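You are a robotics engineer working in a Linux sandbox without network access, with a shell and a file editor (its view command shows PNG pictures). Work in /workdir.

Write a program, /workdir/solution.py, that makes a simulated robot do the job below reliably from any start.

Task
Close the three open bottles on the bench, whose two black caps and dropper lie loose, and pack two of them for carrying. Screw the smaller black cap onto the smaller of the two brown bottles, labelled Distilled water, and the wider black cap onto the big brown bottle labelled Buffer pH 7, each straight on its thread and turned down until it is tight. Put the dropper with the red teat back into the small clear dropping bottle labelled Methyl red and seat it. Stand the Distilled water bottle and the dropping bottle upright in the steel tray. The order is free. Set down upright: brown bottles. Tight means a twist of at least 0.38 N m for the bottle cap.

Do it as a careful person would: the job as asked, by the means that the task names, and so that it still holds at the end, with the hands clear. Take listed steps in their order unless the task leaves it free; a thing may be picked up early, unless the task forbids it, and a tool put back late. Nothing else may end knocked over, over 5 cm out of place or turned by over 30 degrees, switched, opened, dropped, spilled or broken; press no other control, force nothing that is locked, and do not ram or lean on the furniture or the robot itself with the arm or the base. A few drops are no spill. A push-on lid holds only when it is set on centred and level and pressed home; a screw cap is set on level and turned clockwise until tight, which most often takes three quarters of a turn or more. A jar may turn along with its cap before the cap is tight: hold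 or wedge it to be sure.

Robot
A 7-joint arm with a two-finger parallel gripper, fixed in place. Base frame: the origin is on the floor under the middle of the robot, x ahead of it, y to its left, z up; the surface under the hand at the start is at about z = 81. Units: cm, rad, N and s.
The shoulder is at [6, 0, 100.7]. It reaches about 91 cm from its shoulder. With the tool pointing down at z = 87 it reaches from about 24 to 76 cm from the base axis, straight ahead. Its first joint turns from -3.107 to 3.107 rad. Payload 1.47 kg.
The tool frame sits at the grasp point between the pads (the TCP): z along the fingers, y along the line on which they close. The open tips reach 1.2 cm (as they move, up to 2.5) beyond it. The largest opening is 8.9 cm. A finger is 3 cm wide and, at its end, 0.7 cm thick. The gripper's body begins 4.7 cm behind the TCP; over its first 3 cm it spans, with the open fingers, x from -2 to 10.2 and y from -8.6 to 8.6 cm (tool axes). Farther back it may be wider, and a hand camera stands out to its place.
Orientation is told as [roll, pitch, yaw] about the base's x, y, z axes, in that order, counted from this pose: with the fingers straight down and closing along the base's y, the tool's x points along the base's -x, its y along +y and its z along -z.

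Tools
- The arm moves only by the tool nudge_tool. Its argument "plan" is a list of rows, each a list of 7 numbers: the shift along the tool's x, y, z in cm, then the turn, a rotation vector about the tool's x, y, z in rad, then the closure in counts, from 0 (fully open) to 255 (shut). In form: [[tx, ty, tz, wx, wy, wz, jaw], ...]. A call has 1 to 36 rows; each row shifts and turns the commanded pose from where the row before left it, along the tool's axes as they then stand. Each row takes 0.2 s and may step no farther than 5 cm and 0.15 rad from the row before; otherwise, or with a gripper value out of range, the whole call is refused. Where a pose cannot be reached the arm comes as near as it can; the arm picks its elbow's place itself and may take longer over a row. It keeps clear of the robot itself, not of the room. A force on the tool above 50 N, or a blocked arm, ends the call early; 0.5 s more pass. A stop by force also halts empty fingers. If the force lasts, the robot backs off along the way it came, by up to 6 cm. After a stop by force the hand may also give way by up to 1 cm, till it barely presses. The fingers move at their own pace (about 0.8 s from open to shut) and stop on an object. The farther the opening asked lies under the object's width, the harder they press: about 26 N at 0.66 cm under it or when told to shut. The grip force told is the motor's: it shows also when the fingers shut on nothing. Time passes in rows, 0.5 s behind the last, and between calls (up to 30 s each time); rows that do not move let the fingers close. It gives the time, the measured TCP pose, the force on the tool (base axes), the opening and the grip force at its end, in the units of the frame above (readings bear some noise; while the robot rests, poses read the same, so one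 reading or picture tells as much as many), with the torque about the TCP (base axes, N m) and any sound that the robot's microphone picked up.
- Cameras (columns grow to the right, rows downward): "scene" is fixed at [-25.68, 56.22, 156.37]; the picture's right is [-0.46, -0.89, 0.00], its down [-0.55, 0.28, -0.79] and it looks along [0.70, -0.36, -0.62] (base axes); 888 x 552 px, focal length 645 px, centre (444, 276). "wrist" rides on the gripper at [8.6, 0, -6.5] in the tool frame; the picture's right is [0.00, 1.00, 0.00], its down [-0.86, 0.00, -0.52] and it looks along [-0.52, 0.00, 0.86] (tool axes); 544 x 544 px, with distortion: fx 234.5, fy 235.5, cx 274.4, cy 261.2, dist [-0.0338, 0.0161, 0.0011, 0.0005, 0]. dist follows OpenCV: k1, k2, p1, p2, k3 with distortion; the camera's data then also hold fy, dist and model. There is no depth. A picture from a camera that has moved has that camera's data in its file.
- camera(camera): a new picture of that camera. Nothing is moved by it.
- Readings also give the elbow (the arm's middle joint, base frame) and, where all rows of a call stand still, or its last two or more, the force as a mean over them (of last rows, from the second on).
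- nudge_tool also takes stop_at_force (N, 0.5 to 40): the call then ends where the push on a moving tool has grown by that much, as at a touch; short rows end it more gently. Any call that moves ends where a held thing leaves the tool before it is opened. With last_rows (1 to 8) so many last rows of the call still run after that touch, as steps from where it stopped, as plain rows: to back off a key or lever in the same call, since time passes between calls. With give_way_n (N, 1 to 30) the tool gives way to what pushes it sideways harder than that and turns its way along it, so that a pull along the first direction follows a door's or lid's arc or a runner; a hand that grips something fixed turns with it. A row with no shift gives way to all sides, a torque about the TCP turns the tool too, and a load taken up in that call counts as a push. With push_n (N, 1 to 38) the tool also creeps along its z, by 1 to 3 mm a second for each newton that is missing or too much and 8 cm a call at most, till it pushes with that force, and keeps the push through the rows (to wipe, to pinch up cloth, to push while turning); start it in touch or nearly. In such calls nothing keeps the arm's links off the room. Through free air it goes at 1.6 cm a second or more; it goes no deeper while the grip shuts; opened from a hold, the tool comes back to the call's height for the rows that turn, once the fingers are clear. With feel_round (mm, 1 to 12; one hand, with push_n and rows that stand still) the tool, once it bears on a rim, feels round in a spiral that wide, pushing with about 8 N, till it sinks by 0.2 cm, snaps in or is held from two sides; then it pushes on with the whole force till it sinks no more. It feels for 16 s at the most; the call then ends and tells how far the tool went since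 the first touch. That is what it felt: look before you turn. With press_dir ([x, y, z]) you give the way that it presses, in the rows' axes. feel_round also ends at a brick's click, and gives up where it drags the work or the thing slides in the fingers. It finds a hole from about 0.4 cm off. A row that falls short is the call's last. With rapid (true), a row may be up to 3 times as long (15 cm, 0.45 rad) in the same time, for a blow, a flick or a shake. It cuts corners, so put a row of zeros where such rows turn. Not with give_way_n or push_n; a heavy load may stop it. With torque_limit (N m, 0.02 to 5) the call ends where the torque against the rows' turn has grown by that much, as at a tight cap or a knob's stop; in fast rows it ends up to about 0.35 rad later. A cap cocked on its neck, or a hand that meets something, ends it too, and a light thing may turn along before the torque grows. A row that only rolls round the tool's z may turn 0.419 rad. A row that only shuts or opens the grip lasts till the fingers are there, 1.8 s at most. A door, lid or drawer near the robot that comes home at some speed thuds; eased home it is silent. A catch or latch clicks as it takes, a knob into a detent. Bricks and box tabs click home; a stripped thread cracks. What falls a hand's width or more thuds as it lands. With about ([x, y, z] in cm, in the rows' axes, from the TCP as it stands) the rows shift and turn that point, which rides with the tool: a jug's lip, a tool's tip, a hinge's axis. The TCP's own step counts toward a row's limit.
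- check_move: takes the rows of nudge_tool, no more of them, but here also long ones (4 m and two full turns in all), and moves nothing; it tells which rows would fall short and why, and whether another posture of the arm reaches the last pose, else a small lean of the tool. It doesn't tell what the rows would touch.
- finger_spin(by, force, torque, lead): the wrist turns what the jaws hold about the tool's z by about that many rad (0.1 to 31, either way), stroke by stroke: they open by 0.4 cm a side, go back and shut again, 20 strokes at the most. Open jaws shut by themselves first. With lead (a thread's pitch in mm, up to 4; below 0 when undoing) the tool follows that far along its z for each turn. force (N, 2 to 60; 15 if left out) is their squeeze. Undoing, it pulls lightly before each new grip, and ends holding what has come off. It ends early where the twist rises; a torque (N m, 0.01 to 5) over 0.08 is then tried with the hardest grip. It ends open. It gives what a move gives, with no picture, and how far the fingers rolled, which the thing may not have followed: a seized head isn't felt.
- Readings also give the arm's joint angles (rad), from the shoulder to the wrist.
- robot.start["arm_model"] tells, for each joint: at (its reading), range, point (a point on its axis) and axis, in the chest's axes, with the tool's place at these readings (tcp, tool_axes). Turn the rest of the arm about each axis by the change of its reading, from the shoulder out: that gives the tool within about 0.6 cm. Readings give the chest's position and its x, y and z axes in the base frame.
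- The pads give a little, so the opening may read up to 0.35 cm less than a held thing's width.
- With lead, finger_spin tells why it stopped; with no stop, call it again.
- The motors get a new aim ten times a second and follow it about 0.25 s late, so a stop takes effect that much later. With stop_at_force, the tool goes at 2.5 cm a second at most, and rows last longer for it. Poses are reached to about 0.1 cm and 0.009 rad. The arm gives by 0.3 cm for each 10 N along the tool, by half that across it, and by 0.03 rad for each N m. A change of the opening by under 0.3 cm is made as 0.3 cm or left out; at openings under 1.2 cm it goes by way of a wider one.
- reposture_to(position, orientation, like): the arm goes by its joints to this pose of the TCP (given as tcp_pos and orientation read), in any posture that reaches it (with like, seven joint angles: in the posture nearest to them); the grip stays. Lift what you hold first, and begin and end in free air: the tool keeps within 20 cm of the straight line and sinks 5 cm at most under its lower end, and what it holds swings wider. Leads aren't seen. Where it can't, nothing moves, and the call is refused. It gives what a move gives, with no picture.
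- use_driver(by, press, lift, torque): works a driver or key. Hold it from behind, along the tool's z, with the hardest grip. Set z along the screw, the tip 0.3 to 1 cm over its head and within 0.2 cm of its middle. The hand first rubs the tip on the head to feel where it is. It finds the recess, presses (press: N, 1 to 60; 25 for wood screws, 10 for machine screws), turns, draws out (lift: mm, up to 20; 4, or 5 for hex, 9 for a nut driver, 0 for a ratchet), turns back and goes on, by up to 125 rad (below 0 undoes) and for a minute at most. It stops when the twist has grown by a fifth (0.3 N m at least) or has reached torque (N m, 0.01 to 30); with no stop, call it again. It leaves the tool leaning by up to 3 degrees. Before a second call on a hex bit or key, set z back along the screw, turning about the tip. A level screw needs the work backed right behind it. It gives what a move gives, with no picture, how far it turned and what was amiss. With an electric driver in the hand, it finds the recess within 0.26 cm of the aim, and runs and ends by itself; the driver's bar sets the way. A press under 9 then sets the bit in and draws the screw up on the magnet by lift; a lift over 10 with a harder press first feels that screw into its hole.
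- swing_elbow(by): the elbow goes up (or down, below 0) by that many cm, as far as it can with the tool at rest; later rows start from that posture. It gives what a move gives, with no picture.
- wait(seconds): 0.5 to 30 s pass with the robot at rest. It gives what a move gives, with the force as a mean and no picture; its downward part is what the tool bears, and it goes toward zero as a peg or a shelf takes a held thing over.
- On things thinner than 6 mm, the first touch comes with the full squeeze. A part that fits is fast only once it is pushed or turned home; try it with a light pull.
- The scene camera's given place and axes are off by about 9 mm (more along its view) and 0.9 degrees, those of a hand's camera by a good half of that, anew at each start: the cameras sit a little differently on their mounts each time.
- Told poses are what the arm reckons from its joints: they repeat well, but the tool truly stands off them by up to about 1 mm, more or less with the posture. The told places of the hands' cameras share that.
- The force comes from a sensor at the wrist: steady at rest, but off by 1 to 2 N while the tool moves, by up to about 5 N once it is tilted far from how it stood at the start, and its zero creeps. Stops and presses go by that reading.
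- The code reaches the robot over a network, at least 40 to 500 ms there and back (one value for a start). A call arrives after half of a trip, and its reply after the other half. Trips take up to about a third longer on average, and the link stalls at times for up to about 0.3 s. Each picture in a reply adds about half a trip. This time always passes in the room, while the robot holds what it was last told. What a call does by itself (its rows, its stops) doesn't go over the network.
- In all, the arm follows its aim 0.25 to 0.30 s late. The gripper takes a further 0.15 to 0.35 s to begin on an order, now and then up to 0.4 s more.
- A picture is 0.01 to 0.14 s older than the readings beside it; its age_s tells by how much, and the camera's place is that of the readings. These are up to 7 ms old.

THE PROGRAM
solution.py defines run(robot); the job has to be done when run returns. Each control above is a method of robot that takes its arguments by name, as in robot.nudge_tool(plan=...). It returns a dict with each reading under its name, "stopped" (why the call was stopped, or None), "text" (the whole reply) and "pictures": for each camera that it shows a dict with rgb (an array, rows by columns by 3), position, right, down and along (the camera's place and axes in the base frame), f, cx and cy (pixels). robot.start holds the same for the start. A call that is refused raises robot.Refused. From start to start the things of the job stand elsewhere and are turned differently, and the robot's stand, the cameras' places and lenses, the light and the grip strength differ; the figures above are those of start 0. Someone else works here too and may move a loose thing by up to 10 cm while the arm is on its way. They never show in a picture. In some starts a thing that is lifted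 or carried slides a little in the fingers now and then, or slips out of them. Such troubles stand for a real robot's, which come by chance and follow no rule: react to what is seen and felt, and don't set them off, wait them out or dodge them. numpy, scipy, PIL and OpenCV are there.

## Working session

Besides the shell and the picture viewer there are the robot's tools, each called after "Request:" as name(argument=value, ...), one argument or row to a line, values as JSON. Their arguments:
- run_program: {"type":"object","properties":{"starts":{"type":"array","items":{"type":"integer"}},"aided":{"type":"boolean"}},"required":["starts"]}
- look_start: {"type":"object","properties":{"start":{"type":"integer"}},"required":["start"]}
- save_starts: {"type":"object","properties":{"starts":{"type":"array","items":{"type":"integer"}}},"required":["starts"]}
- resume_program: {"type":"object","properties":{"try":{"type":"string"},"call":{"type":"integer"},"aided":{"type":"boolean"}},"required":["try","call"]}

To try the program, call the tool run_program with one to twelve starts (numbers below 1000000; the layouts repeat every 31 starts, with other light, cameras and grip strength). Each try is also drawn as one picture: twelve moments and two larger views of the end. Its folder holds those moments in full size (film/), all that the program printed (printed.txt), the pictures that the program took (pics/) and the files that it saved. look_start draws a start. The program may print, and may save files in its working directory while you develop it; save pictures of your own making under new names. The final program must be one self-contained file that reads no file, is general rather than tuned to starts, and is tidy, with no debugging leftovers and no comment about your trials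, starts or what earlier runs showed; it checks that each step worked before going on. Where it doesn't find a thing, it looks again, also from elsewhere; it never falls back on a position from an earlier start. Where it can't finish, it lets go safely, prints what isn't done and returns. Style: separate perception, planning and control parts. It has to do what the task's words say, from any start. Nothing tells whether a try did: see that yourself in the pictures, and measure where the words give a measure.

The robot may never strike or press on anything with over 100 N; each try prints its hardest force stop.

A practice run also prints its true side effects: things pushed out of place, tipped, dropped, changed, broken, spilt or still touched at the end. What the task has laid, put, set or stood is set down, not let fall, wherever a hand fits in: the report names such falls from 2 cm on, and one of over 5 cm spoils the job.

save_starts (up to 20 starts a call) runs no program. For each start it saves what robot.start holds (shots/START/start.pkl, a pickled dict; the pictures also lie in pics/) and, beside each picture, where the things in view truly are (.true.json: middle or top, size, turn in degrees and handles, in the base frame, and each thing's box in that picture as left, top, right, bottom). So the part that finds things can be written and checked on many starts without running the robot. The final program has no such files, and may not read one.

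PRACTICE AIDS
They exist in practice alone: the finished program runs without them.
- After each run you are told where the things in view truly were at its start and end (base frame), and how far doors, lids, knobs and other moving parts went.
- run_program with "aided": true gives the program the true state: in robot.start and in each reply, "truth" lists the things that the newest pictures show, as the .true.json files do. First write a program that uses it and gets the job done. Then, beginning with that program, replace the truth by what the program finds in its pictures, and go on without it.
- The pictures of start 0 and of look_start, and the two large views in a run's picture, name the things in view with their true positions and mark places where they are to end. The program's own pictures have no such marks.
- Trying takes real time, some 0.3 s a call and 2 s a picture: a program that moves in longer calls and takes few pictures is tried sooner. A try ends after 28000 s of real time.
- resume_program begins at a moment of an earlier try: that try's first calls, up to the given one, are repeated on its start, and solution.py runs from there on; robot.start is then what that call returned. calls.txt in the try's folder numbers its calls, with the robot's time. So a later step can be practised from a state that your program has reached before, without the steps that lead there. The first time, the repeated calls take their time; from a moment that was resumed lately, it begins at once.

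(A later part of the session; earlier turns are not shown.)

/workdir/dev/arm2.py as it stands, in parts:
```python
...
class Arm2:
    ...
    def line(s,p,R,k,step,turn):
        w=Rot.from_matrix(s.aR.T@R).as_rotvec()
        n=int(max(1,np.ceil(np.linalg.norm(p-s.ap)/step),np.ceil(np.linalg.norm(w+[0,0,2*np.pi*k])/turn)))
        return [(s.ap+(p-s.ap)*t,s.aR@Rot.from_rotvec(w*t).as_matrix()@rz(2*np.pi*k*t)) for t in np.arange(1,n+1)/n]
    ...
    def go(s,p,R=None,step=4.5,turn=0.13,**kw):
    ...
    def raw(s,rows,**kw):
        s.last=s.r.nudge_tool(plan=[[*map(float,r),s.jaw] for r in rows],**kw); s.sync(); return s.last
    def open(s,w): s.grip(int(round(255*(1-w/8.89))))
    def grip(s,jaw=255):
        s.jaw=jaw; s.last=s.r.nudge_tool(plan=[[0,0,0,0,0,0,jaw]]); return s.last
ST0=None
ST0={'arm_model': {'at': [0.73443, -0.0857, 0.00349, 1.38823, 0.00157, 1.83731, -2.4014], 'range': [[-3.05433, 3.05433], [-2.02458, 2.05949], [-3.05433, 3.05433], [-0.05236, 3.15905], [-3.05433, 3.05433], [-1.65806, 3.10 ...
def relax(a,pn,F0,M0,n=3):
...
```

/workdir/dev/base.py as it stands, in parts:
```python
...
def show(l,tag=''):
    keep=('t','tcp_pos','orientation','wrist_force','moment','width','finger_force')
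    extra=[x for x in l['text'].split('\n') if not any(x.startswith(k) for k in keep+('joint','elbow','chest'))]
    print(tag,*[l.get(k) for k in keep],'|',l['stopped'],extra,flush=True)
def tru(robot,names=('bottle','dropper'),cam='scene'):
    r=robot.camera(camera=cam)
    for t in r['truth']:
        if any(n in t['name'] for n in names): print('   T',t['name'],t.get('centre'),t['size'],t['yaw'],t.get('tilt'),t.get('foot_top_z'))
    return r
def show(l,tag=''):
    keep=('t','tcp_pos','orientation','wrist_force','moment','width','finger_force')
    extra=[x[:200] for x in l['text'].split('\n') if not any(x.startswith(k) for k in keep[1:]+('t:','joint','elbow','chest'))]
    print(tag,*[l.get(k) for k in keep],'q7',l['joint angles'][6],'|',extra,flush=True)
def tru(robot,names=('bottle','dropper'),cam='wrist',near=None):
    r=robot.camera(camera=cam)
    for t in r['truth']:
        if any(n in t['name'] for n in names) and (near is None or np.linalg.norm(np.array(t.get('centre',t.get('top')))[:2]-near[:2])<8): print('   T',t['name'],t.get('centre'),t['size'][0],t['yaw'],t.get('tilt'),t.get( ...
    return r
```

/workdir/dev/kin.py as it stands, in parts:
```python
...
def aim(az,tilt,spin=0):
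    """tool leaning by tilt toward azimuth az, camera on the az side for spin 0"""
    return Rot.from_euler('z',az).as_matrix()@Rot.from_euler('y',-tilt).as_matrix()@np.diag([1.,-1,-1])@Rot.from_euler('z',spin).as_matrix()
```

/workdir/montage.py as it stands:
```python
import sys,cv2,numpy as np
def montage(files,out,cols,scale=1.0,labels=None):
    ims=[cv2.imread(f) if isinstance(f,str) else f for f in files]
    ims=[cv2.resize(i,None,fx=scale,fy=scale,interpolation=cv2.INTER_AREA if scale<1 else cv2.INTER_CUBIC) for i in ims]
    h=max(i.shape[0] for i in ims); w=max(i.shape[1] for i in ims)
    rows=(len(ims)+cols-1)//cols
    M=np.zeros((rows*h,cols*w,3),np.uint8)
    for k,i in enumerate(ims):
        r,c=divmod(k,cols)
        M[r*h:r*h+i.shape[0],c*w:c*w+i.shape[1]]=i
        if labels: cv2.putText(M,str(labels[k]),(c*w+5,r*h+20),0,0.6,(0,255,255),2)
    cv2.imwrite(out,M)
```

Request:
resume_program(
  try="005_start0",
  call=30,
  aided=true,
)

```text
start 0: the program ran to its end; ended at 72 s after 50 calls; force stops 0; side effects: distilled water/cap is still touched; picture: runs/013_start0/film.png
truly, at the start (base frame, cm): reagent bottle middle [49.4, 4.8, 90.6], turned -28.0 degrees; reagent bottle middle [25.7, 57.9, 92.3], turned -21.0 degrees; dropping bottle middle [65.5, 16.4, 85.2], turned -77.0 degrees; steel tray top [50.2, 44.6, 81.3], turned -45.0 degrees; dropper middle [30.8, 30.8, 82.1], turned -45.0 degrees; bottle cap middle [53.0, 41.7, 82.7], turned -45.0 degrees
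truly, at the end (base frame, cm): reagent bottle middle [49.5, 4.9, 90.6], turned -51.0 degrees; reagent bottle middle [25.7, 57.9, 92.3], turned -21.0 degrees; dropping bottle middle [65.5, 16.4, 85.2], turned -77.0 degrees; steel tray top [50.2, 44.6, 81.3], turned -45.0 degrees; bottle cap middle [49.5, 4.9, 99.1], turned 15.0 degrees; weighing beaker middle [74.2, 0.7, 84.0], turned -75.0 degrees; comparison tube middle [70.0, 22.3, 82.1], turned -135.0 degrees; dropper middle [30.8, 30.8, 82.1], turned -45.0 degrees; steel tray middle [50.2, 44.6, 83.1], turned -45.0 degrees
[-0.04, 0.12, 0.01] [0.1, -0.5, 22.1]
0 101.11 -108.5 [-0.08, 0.06, 0.17] [-0.9, -1.2, 23.8] 3.33   -28.0 rel 83.0
1 101.1 -111.0 [-0.07, 0.05, 0.19] [-0.8, -1.1, 23.9] 3.33   -28.0 rel 80.0
2 101.1 -113.5 [-0.1, 0.1, 0.24] [-0.5, -1.0, 23.8] 3.33   -28.0 rel 77.0
3 101.09 -116.0 [-0.09, 0.04, 0.24] [-0.7, -1.6, 23.5] 3.33   -28.0 rel 75.0
4 101.08 -118.7 [-0.08, 0.1, 0.3] [-0.4, -1.5, 23.4] 3.33   -28.0 rel 72.0
5 101.08 -121.0 [-0.11, 0.09, 0.31] [-0.5, -1.6, 23.8] 3.33   -28.0 rel 70.0
6 101.07 -123.8 [-0.11, 0.11, 0.3] [-1.3, -1.6, 25.3] 3.33   -28.0 rel 68.0
7 101.05 -126.2 [0.0, 0.01, 0.35] [-0.8, -1.4, 23.6] 3.33   -28.0 rel 65.0
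8 101.05 -128.6 [-0.04, 0.05, 0.41] [-0.6, -0.8, 23.6] 3.29   -30.0 rel 65.0
9 101.04 -131.3 [-0.06, 0.09, 0.45] [-0.2, -0.9, 23.7] 3.29   -33.0 rel 66.0
10 101.04 -133.9 [-0.04, 0.06, 0.46] [-0.3, -1.0, 23.4] 3.33   -35.0 rel 65.0
11 101.02 -136.2 [0.0, 0.05, 0.47] [0.0, -0.3, 24.3] 3.33   -37.0 rel 65.0
12 101.0 -138.9 [0.18, -0.05, 0.43] [-0.7, -1.1, 23.0] 3.33   -39.0 rel 65.0
13 100.99 -141.7 [0.02, 0.07, 0.42] [0.8, -0.5, 23.2] 3.33   -42.0 rel 66.0
14 100.98 -144.0 [0.03, 0.04, 0.41] [-1.2, -0.7, 24.5] 3.33   -44.0 rel 66.0
15 100.96 -146.5 [0.08, -0.01, 0.47] [-0.4, -0.5, 25.9] 3.33   -46.0 rel 66.0
16 100.94 -149.3 [0.12, -0.01, 0.41] [-1.4, -0.4, 26.3] 3.33   -48.0 rel 65.0
17 100.89 -151.7 [0.1, -0.01, 0.45] [-0.3, -0.3, 24.1] 3.36   -50.0 rel 66.0
18 100.8 -154.5 [0.01, 0.03, 0.36] [-0.5, 0.4, 23.8] 3.36   -51.0 rel 66.0
19 100.71 -157.2 [-0.01, -0.04, 0.43] [-0.4, -0.4, 23.6] 3.39   -51.0 rel 66.0
20 100.6 -159.8 [0.07, -0.02, 0.32] [-0.7, -0.1, 23.5] 3.39   -51.0 rel 66.0
21 100.52 -162.3 [0.0, 0.02, 0.25] [-0.4, 0.3, 23.1] 3.43   -51.0 rel 66.0
```

```bash
cd /workdir; cat > dev/camlib.py <<'E'
import json,cv2,numpy as np
def load(base):
    d=json.load(open(base+'.json')); d['rgb']=cv2.imread(base+'.png')[:,:,::-1].copy(); return d
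def proj(d,P):
    R=np.array([d['right'],d['down'],d['along']]); X=(np.asarray(P,float)-d['position'])@R.T
    x,y=X[...,0]/X[...,2],X[...,1]/X[...,2]
    k1,k2,p1,p2,k3=d.get('dist',[0]*5); r=x*x+y*y; f=1+r*(k1+r*(k2+r*k3))
    return np.stack([d['f']*(x*f+2*p1*x*y+p2*(r+2*x*x))+d['cx'],d.get('fy',d['f'])*(y*f+p1*(r+2*y*y)+2*p2*x*y)+d['cy']],-1)
def ortho(d,o,e1,e2,w,h,res):
    a,b=np.meshgrid(np.arange(-w/2,w/2,res),np.arange(-h/2,h/2,res))
    uv=proj(d,np.array(o)+a[...,None]*np.array(e1)+b[...,None]*np.array(e2)).astype(np.float32)
    return cv2.remap(d['rgb'],uv[...,0],uv[...,1],cv2.INTER_CUBIC)
def gam(i,g=0.5): return (255*(i/255.)**g).astype(np.uint8)
def grid(im,res,step=1):
    im=np.ascontiguousarray(im); h,w=im.shape[:2]
    for k in range(-30,31):
        x=int(w/2+k*step/res); y=int(h/2+k*step/res)
        if 0<=x<w: cv2.line(im,(x,0),(x,12),(0,255,0),1); cv2.putText(im,str(k*step),(x-5,28),0,0.45,(0,255,0),1); im[::8,x]=(0,255,0)
        if 0<=y<h: cv2.line(im,(0,y),(12,y),(0,255,0),1); cv2.putText(im,str(k*step),(14,y+4),0,0.45,(0,255,0),1); im[y,::8]=(0,255,0)
    return im
E
python3 - <<'E'
import sys; sys.path.insert(0,'dev')
from camlib import *
d=load('runs/003_start0/pics/029_wrist'); s=2**-.5
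im=grid(gam(ortho(d,[30.8,30.8,82.1],[s,s,0],[s,-s,0],14,5,0.0125)),0.0125)
cv2.imwrite('view/a.png',im[:,:,::-1])
E
```

```text
(no output)
```

View /workdir/view/a.png

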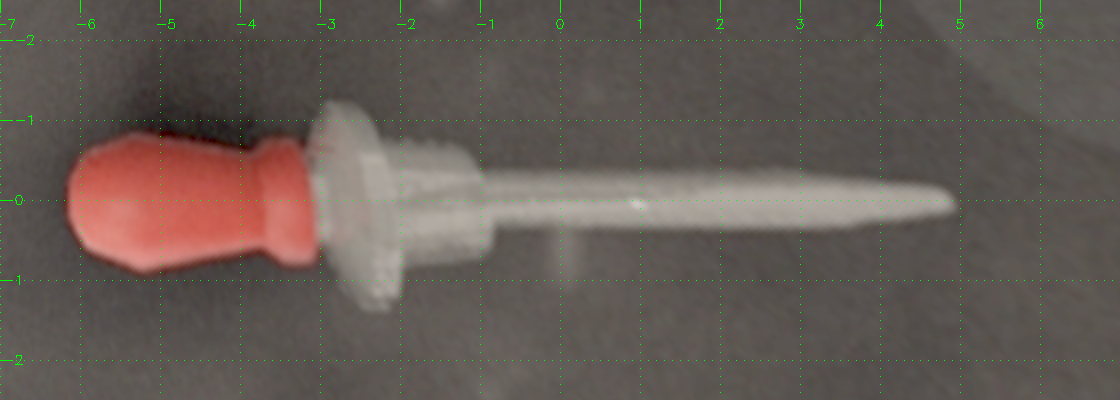

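```bash
cd /workdir; cat dev/base.py dev/kin.py dev/arm2.py > solution.py; cat >> solution.py <<'E'
def run(robot):
    a=Arm2(robot); np.set_printoptions(precision=2,suppress=True)
    def dq(): print('   q',a.q,'pred',a.qp)
    tau=0.3; ax=np.array([1,1,0])/2**.5; C=np.array([30.8,30.8,82.1])
    R=aim(np.pi/4,tau,np.pi)
    # lowest point of the finger end 0.15 above the bench; the finger's tip-side edge 0.15 short of the collar
    corner=C+ax*(-2.4); corner[2]=81.15+3*np.sin(tau)
    P=corner-R@np.array([-1.5,0,2.5])
    a.open(3.8); a.go([30,30,105],R); dq(); a.go(P-R[:,2]*5,R); dq(); tru(robot,near=C); a.go(P,R,step=0.5,stop_at_force=5); show(a.last,'at'); dq()
    a.grip(); show(a.last,'grip'); 
    a.go(P+[0,0,8]); show(a.last,'up'); tru(robot,near=C)
    tipT=R.T@(C+ax*5.55-P); print(tipT)
    a.go([36,32,108]); 
    az=-0.33; R=aim(az,np.pi/2-tau,0); M=np.array([65.5,16.4,89.4])
    a.go([45,28,108],aim(0.3,0.3,0)); dq()
    a.go(M+[0,0,8]-R@tipT,R); dq(); tru(robot,near=M)
    a.go(M+[0,0,1]-R@tipT,R); a.go(M+[0,0,1]-R@tipT+(a.ap-a.p),R); show(a.last,'above'); dq(); tru(robot,near=M); robot.camera(camera='scene')
    a.go(a.ap+[0,0,-5],step=0.3,stop_at_force=4); show(a.last,'in'); tru(robot,near=M)
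    a.go(a.ap+[0,0,-4.5],step=0.15,stop_at_force=4); show(a.last,'in'); tru(robot,near=M); robot.camera(camera='scene')
E
```

```text
(no output)
```

Request:
run_program(
  starts=[0],
  aided=true,
)

```text
start 0: the program ran to its end; ended at 33 s after 21 calls; force stops 0; side effects: dropping bottle/cap is still touched; picture: runs/014_start0/film.png
truly, at the start (base frame, cm): reagent bottle middle [49.4, 4.8, 90.6], turned -28.0 degrees; reagent bottle middle [25.7, 57.9, 92.3], turned -21.0 degrees; dropping bottle middle [65.5, 16.4, 85.2], turned -77.0 degrees; steel tray top [50.2, 44.6, 81.3], turned -45.0 degrees; dropper middle [30.8, 30.8, 82.1], turned -45.0 degrees; bottle cap middle [53.0, 41.7, 82.7], turned -45.0 degrees
truly, at the end (base frame, cm): reagent bottle middle [49.4, 4.8, 90.6], turned -28.0 degrees; reagent bottle middle [25.7, 57.9, 92.3], turned -21.0 degrees; dropping bottle middle [65.5, 16.4, 85.2], turned -77.0 degrees; steel tray top [50.2, 44.6, 81.3], turned -45.0 degrees; dropper middle [65.6, 16.5, 87.9], turned 70.0 degrees; comparison tube middle [70.0, 22.3, 82.0], turned -135.0 degrees; weighing beaker middle [74.2, 0.7, 84.0], turned -75.0 degrees; bottle cap middle [53.0, 41.7, 82.7], turned -45.0 degrees; steel tray middle [50.2, 44.6, 83.1], turned -45.0 degrees; porcelain mortar middle [75.6, 47.4, 84.1], turned -45.0 degrees; bottle cap middle [46.6, 48.1, 82.7], turned -45.0 degrees
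truly, parts that move: end cupboard right drawer slides from 0 (shut) to 360 (open) mm: 0 at the start, 0 to 0 on the way, 0 at the end
   q [ 0.94 -0.56 -0.02  2.41 -0.06  1.   -2.98] pred [ 0.9  -0.56  0.01  2.41 -0.04  1.   -3.  ]
   q [ 1.02 -0.56 -0.12  2.89 -0.21  0.52 -2.85] pred [ 0.92 -0.55  0.    2.89 -0.08  0.51 -2.93]
   T dropper [30.8, 30.8, 82.1] 2.2 -45.0 90 [81.0, 83.2]
at 7.8 [27.64, 27.6, 83.91] [0.0, -0.298, 0.78] [0.2, -0.1, 0.3] [0.0, 0.05, 0.01] 3.81 0.0 q7 -2.817 | []
   q [ 1.   -0.32 -0.12  2.89 -0.25  0.27 -2.82] pred [ 1.   -0.32 -0.12  2.9  -0.24  0.28 -2.82]
grip 9.2 [27.63, 27.58, 84.04] [0.0, -0.298, 0.789] [0.3, -0.2, 0.3] [0.03, 0.04, 0.03] 1.44 25.6 q7 -2.831 | ['mean force: [0.21, -0.22, 0.22]']
up 10.3 [27.62, 27.59, 91.96] [0.0, -0.298, 0.789] [0.4, 0.1, -0.1] [-0.02, 0.06, 0.01] 1.44 25.4 q7 -2.869 | []
   T dropper [30.8, 30.8, 90.0] 2.2 -45.0 90 [88.9, 91.1]
[-9.11 -0.    4.79]
   q [ 0.52 -0.22  0.13  2.04 -0.09  1.03  0.38] pred [ 0.56 -0.22  0.1   2.04 -0.1   1.04  0.39]
   q [ 0.1   0.01  0.38  2.12 -1.71  0.78  2.07] pred [ 0.09  0.01  0.4   2.12 -1.71  0.78  2.07]
   T dropping bottle [65.5, 16.4, 85.2] 5.1 -77.0 0 [81.0, 89.4]
   T dropper [65.6, 16.5, 102.9] 2.2 71.0 0 [97.4, 108.5]
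above 22.9 [63.76, 17.01, 100.55] [-0.003, 1.269, 2.808] [0.5, 0.6, 0.0] [-0.02, 0.03, -0.09] 1.44 26.1 q7 2.265 | []
   q [ 0.12  0.13  0.38  2.17 -1.87  0.85  2.27] pred [ 0.12  0.13  0.38  2.17 -1.87  0.86  2.27]
   T dropping bottle [65.5, 16.4, 85.2] 5.1 -77.0 0 [81.0, 89.4]
   T dropper [65.5, 16.4, 96.0] 2.2 70.0 0 [90.4, 101.5]
in 27.2 [63.83, 16.95, 95.51] [-0.002, 1.269, 2.81] [0.6, 0.7, 0.1] [-0.01, 0.06, -0.11] 1.44 25.8 q7 2.389 | []
   T dropping bottle [65.5, 16.4, 85.2] 5.1 -77.0 0 [81.0, 89.4]
   T dropper [65.6, 16.4, 91.0] 2.2 70.0 0 [85.4, 96.5]
in 32.8 [63.76, 17.02, 92.5] [-0.003, 1.274, 2.806] [0.4, 0.0, 1.1] [-0.02, 0.06, -0.07] 1.44 26.2 q7 2.461 | ["stopped in row 25: the force on the tool changed by as much as was asked; the commanded pose now lies on the row's line, as far along as the tool got"]
   T dropping bottle [65.5, 16.4, 85.2] 5.1 -77.0 0 [81.0, 89.5]
   T dropper [65.6, 16.5, 87.9] 2.2 70.0 0 [82.4, 93.5]
```

```bash
cd /workdir; python3 -c "
from montage import *
import glob
f=sorted(glob.glob('runs/014_start0/pics/*wrist.png'))[1:]
g=sorted(glob.glob('runs/014_start0/pics/*scene.png'))[-1]
ims=[(255*(cv2.imread(x)/255.)**.6).astype(np.uint8) for x in f[:4]+f[5:]]+[cv2.resize(cv2.imread(g)[60:332,330:602],None,fx=2,fy=2)]
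montage(ims,'view/a.png',3,1)
"
```

```text
(no output)
```

View /workdir/view/a.png

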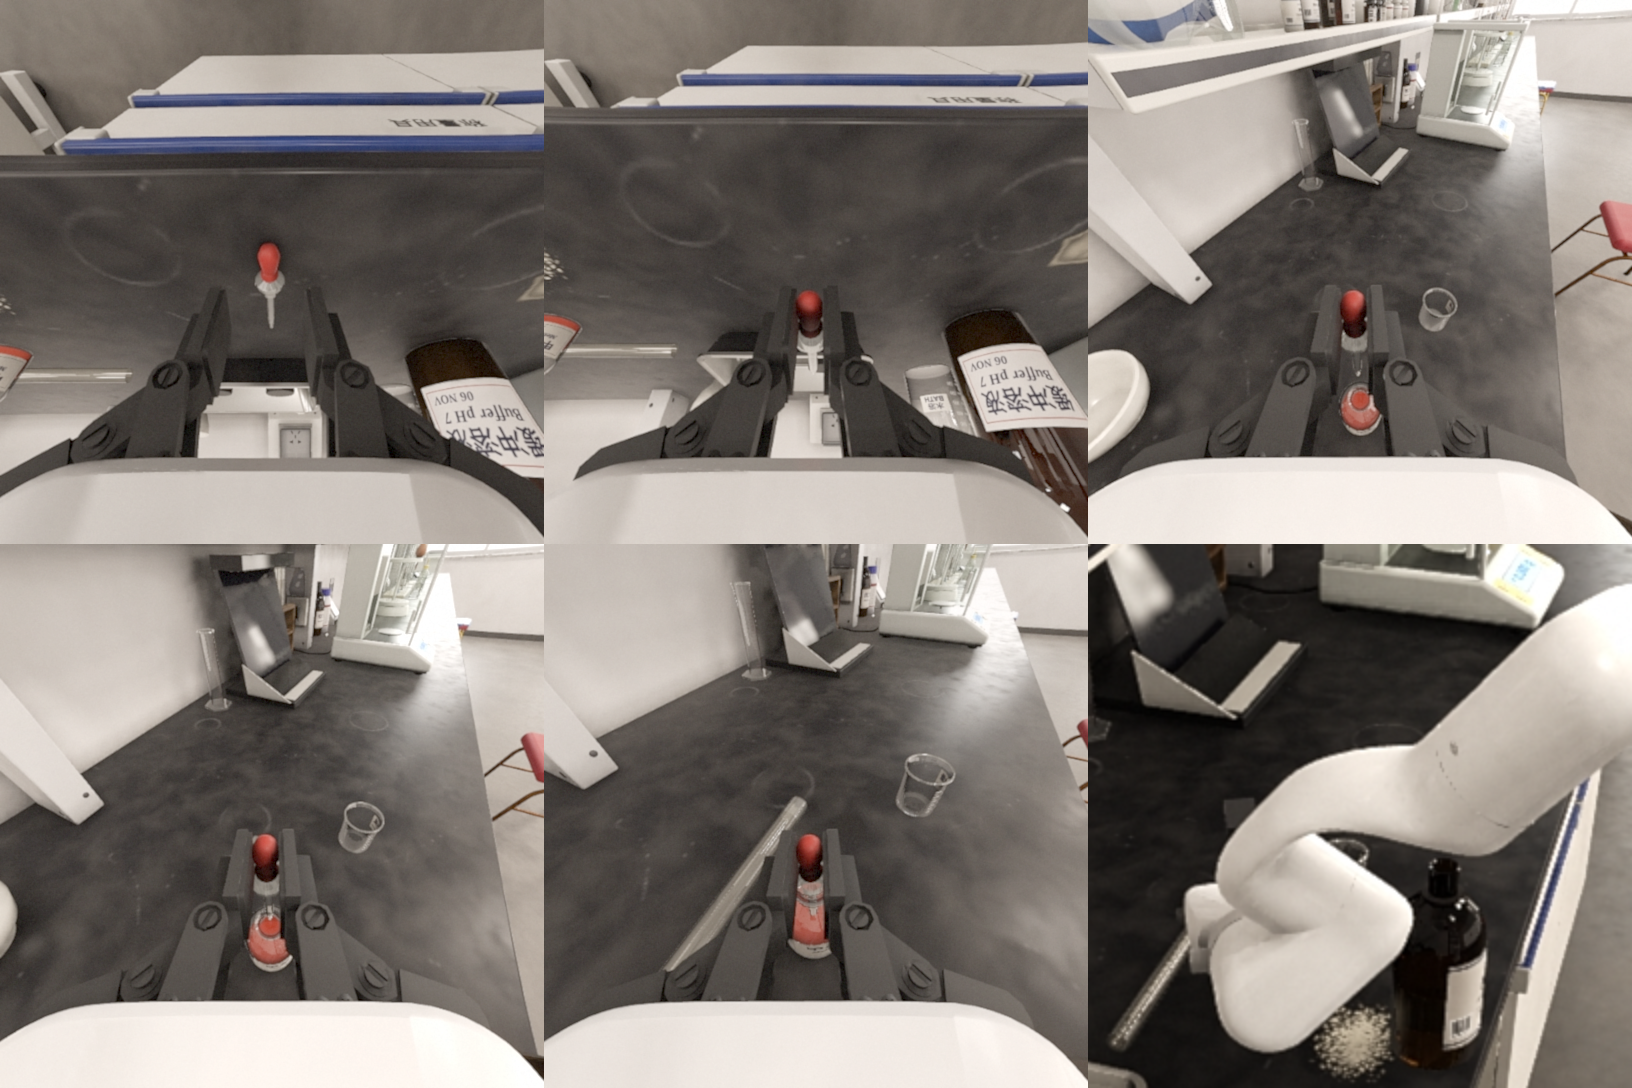

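```bash
cd /workdir; cat dev/base.py dev/kin.py dev/arm2.py > solution.py; cat >> solution.py <<'E'
def run(robot):
    a=Arm2(robot,ST0); M=np.array([65.5,16.4,89.4])
    for k in range(7):
        a.go(a.ap+[0,0,-0.1],step=0.1); show(a.last,'push'); 
        if k%2==0: tru(robot,near=M)
    a.go(a.ap+[0,0,0.6],step=0.3); show(a.last,'unload'); 
    a.go(a.ap+[0,0,1],step=0.2); show(a.last,'pull'); tru(robot,near=M)
    a.go(a.ap+[0,0,-1.3],step=0.2,stop_at_force=5); a.open(4); show(a.last,'open'); tru(robot,near=M)
E
```

```text
(no output)
```

Request:
resume_program(
  try="014_start0",
  call=21,
  aided=true,
)

```text
start 0: the program ran to its end; ended at 46 s after 17 calls; force stops 0; side effects: none; picture: runs/015_start0/film.png
truly, at the start (base frame, cm): reagent bottle middle [49.4, 4.8, 90.6], turned -28.0 degrees; reagent bottle middle [25.7, 57.9, 92.3], turned -21.0 degrees; dropping bottle middle [65.5, 16.4, 85.2], turned -77.0 degrees; steel tray top [50.2, 44.6, 81.3], turned -45.0 degrees; dropper middle [30.8, 30.8, 82.1], turned -45.0 degrees; bottle cap middle [53.0, 41.7, 82.7], turned -45.0 degrees
truly, at the end (base frame, cm): reagent bottle middle [49.4, 4.8, 90.6], turned -28.0 degrees; reagent bottle middle [25.7, 57.9, 92.3], turned -21.0 degrees; dropping bottle middle [65.5, 16.5, 85.2], turned -77.0 degrees; steel tray top [50.2, 44.6, 81.3], turned -45.0 degrees; dropper middle [65.5, 16.5, 87.8], turned 70.0 degrees; comparison tube middle [70.0, 22.3, 82.0], turned -135.0 degrees; weighing beaker middle [74.2, 0.7, 84.0], turned -75.0 degrees; bottle cap middle [53.0, 41.7, 82.7], turned -45.0 degrees; steel tray middle [50.2, 44.6, 83.1], turned -45.0 degrees; porcelain mortar middle [75.6, 47.4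, 84.1], turned -45.0 degrees; bottle cap middle [46.6, 48.1, 82.7], turned -45.0 degrees
truly, parts that move: end cupboard right drawer slides from 0 (shut) to 360 (open) mm: 0 at the start, 0 to 0 on the way, 0 at the end
push 33.9 [63.75, 17.03, 92.46] [-0.005, 1.276, 2.805] [-0.1, -0.2, 2.5] [-0.03, 0.04, -0.06] 1.44 25.4 q7 2.463 | []
   T dropping bottle [65.5, 16.4, 85.2] 5.1 -77.0 0 [81.0, 89.5]
   T dropper [65.6, 16.5, 87.9] 2.2 70.0 0 [82.4, 93.5]
push 34.8 [63.74, 17.04, 92.45] [-0.007, 1.278, 2.803] [0.0, -0.3, 3.9] [-0.04, 0.0, -0.07] 1.44 26.0 q7 2.464 | []
push 35.6 [63.75, 17.05, 92.44] [-0.007, 1.28, 2.803] [-0.3, -0.2, 5.2] [-0.06, -0.01, -0.09] 1.44 26.0 q7 2.466 | []
   T dropping bottle [65.5, 16.4, 85.2] 5.1 -77.0 0 [81.0, 89.5]
   T dropper [65.6, 16.5, 87.9] 2.2 70.0 0 [82.3, 93.4]
push 36.5 [63.74, 17.05, 92.35] [-0.004, 1.279, 2.805] [-0.9, -0.5, 6.1] [-0.09, 0.01, -0.11] 1.44 25.9 q7 2.466 | ['heard: snap']
push 37.4 [63.75, 17.06, 92.35] [-0.005, 1.279, 2.805] [-1.3, -0.6, 7.4] [-0.09, 0.05, -0.1] 1.44 25.6 q7 2.468 | []
   T dropping bottle [65.5, 16.5, 85.2] 5.1 -77.0 0 [81.0, 89.5]
   T dropper [65.6, 16.5, 87.8] 2.2 70.0 0 [82.3, 93.4]
push 38.3 [63.74, 17.04, 92.34] [-0.01, 1.283, 2.799] [-1.0, -0.1, 8.2] [-0.06, 0.0, -0.12] 1.44 26.1 q7 2.473 | []
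push 39.1 [63.78, 17.06, 92.34] [-0.007, 1.285, 2.801] [-1.6, -0.5, 10.0] [-0.13, 0.01, -0.16] 1.44 25.8 q7 2.471 | []
   T dropping bottle [65.6, 16.5, 85.2] 5.1 -77.0 0 [81.0, 89.5]
   T dropper [65.6, 16.5, 87.8] 2.2 70.0 0 [82.3, 93.4]
unload 40.2 [63.77, 17.03, 92.35] [-0.009, 1.278, 2.803] [1.6, 0.6, 1.2] [-0.04, -0.09, -0.11] 1.44 25.2 q7 2.468 | []
pull 41.9 [63.71, 17.04, 93.27] [-0.005, 1.272, 2.806] [0.7, 0.2, -0.8] [0.0, 0.08, -0.06] 1.44 26.1 q7 2.443 | []
   T dropping bottle [65.4, 16.5, 86.2] 5.1 -77.0 1 [81.9, 90.4]
   T dropper [65.5, 16.5, 88.7] 2.2 70.0 1 [83.2, 94.3]
open 45.7 [63.77, 17.03, 92.36] [-0.005, 1.274, 2.805] [0.5, 0.5, 0.3] [-0.01, 0.06, -0.08] 3.95 0.0 q7 2.464 | ['mean force: [0.56, 0.38, 0.25]']
   T dropping bottle [65.5, 16.5, 85.2] 5.1 -77.0 0 [81.0, 89.4]
   T dropper [65.5, 16.5, 87.8] 2.2 70.0 0 [82.3, 93.3]
```

```bash
cd /workdir; sed -n 15,20p runs/005_start0/calls.txt; cat dev/base.py dev/kin.py dev/arm2.py > solution.py; cat >> solution.py <<'E'
def run(robot):
    a=Arm2(robot,ST0); R=a.R
    def st(tag):
        r=robot.camera(camera='wrist'); T=[t for t in r['truth'] if 'centre' in t and np.hypot(t['centre'][0]-49.4,t['centre'][1]-4.8)<3]
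        ex=[x[:110] for x in a.last['text'].split('\n')[13:] if not x.startswith(('mean','stopped in'))]
        print(tag,a.last['t'],a.last['tcp_pos'],a.last['wrist_force'],[(t['centre'],t['tilt']) for t in T],ex,(a.last['stopped'] or '')[:150] if tag=='feel' else ''); return np.array(T[0]['centre'])
    c=st('0')
    for off in ([0.15,0,0],[0,0.2,0],[0.3,0,0],[0,-0.35,0]):
        p=c+R@off; print(off)
        a.go([p[0],p[1],103.8],R); a.go([p[0],p[1],100.5],step=0.15,stop_at_force=4); st('touch')
        a.raw([[0]*6]*5,push_n=9); st('push')
        if a.p[2]>102:
            a.raw([[0]*6]*5,push_n=9,feel_round=5); st('feel')
        a.raw([[0,0,-0.5,0,0,0]]*8); c=st('up')
E
```

```text
15 18.8 s nudge_tool
16 20.2 s nudge_tool
17 21.0 s nudge_tool
18 21.1 s camera
19 24.4 s nudge_tool
20 24.5 s camera
```

Request:
resume_program(
  try="005_start0",
  call=18,
  aided=true,
)

```text
start 0: the program ran to its end; ended at 118 s after 37 calls; force stops 0; side effects: distilled water/cap is still touched; picture: runs/016_start0/film.png
truly, at the start (base frame, cm): reagent bottle middle [49.4, 4.8, 90.6], turned -28.0 degrees; reagent bottle middle [25.7, 57.9, 92.3], turned -21.0 degrees; dropping bottle middle [65.5, 16.4, 85.2], turned -77.0 degrees; steel tray top [50.2, 44.6, 81.3], turned -45.0 degrees; dropper middle [30.8, 30.8, 82.1], turned -45.0 degrees; bottle cap middle [53.0, 41.7, 82.7], turned -45.0 degrees
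truly, at the end (base frame, cm): reagent bottle middle [49.5, 4.8, 90.6], turned -27.0 degrees; reagent bottle middle [25.7, 57.9, 92.3], turned -21.0 degrees; dropping bottle middle [65.5, 16.4, 85.2], turned -77.0 degrees; steel tray top [50.2, 44.6, 81.3], turned -45.0 degrees; bottle cap middle [49.7, 4.9, 105.2], turned -15.0 degrees; weighing beaker middle [74.2, 0.7, 84.0], turned -75.0 degrees; comparison tube middle [70.0, 22.3, 82.1], turned -135.0 degrees; dropper middle [30.8, 30.8, 82.1], turned -45.0 degrees
truly, parts that move: end socket cover turns from 0 (shut) to 140 (open) degrees: -0 at the start, -0 to -0 on the way, -0 at the end; end cupboard right drawer slides from 0 (shut) to 360 (open) mm: 0 at the start, 0 to 0 on the way, 0 at the end
0 21.1 [49.37, 4.84, 103.99] [-0.4, -0.1, 0.1] [([49.4, 4.8, 90.6], 0), ([49.3, 4.9, 102.5], 1)] [] 
[0.15, 0, 0]
touch 24.4 [49.3, 4.82, 103.01] [0.0, 0.5, 0.9] [([49.4, 4.8, 90.6], 0), ([49.3, 4.8, 101.6], 1)] [] 
push 26.2 [49.34, 4.84, 102.99] [-1.8, -0.5, 9.7] [([49.4, 4.8, 90.6], 0), ([49.3, 4.8, 101.5], 0)] [] 
feel 43.1 [49.73, 5.2, 103.11] [-1.3, -2.1, 7.8] [([49.8, 5.0, 90.7], 2), ([49.7, 5.2, 101.6], 0)] ['chest axes: [[1.0, 0.0, 0.0002], [0.0, 1.0, 0.0001], [-0.0002, -0.0001, 1.0]]'] 
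up 45.4 [49.64, 5.35, 106.56] [-0.1, 0.0, 0.2] [([49.5, 4.8, 90.6], 0), ([49.6, 5.4, 105.1], 0)] [] 
[0, 0.2, 0]
touch 48.9 [49.64, 4.99, 103.0] [-0.3, -0.1, 1.0] [([49.5, 4.8, 90.6], 0), ([49.6, 5.0, 101.6], 0)] [] 
push 50.6 [49.66, 5.01, 102.99] [-0.7, -1.0, 7.9] [([49.5, 4.8, 90.6], 0), ([49.7, 5.0, 101.5], 0)] [] 
feel 67.5 [49.32, 5.25, 102.97] [1.3, -2.0, 7.4] [([49.5, 4.7, 90.6], 0), ([49.3, 5.3, 101.5], 0)] ['chest axes: [[1.0, 0.0, 0.0001], [0.0, 1.0, 0.0001], [-0.0001, -0.0001, 1.0]]'] 
up 69.8 [49.12, 5.38, 106.42] [-0.3, -0.2, 0.1] [([49.5, 4.7, 90.6], 0), ([49.1, 5.4, 105.0], 0)] [] 
[0.3, 0, 0]
touch 73.2 [49.29, 4.84, 103.0] [-0.4, -0.4, 0.9] [([49.5, 4.7, 90.6], 0), ([49.2, 4.9, 101.6], 1)] [] 
push 74.9 [49.3, 4.83, 102.98] [-1.8, 0.6, 9.8] [([49.5, 4.7, 90.6], 0), ([49.3, 4.8, 101.5], 0)] [] 
feel 91.8 [49.44, 5.28, 103.1] [-0.9, -2.6, 7.9] [([49.7, 5.2, 90.8], 3), ([49.4, 5.3, 101.7], 0)] ['chest axes: [[1.0, 0.0, 0.0001], [0.0, 1.0, 0.0001], [-0.0001, -0.0001, 1.0]]'] 
up 94.1 [49.38, 5.5, 106.62] [0.1, -0.7, 0.2] [([49.5, 4.7, 90.6], 0), ([49.3, 5.5, 105.2], 0)] [] 
[0, -0.35, 0]
touch 97.4 [49.41, 4.31, 102.98] [-0.3, -0.4, 1.1] [([49.5, 4.7, 90.6], 0), ([49.4, 4.3, 101.6], 0)] [] 
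push 99.2 [49.44, 4.32, 102.96] [-1.1, -1.4, 8.1] [([49.5, 4.7, 90.6], 0), ([49.4, 4.3, 101.5], 0)] [] 
feel 116.1 [49.74, 4.76, 103.08] [-1.3, -2.2, 8.7] [([49.6, 5.2, 90.7], 2), ([49.7, 4.8, 101.6], 1)] ['chest axes: [[1.0, 0.0, 0.0002], [0.0, 1.0, 0.0001], [-0.0002, -0.0001, 1.0]]'] 
up 118.4 [49.67, 4.83, 106.52] [-0.2, -0.6, 0.3] [([49.5, 4.8, 90.6], 0), ([49.7, 4.9, 105.1], 1)] []
```

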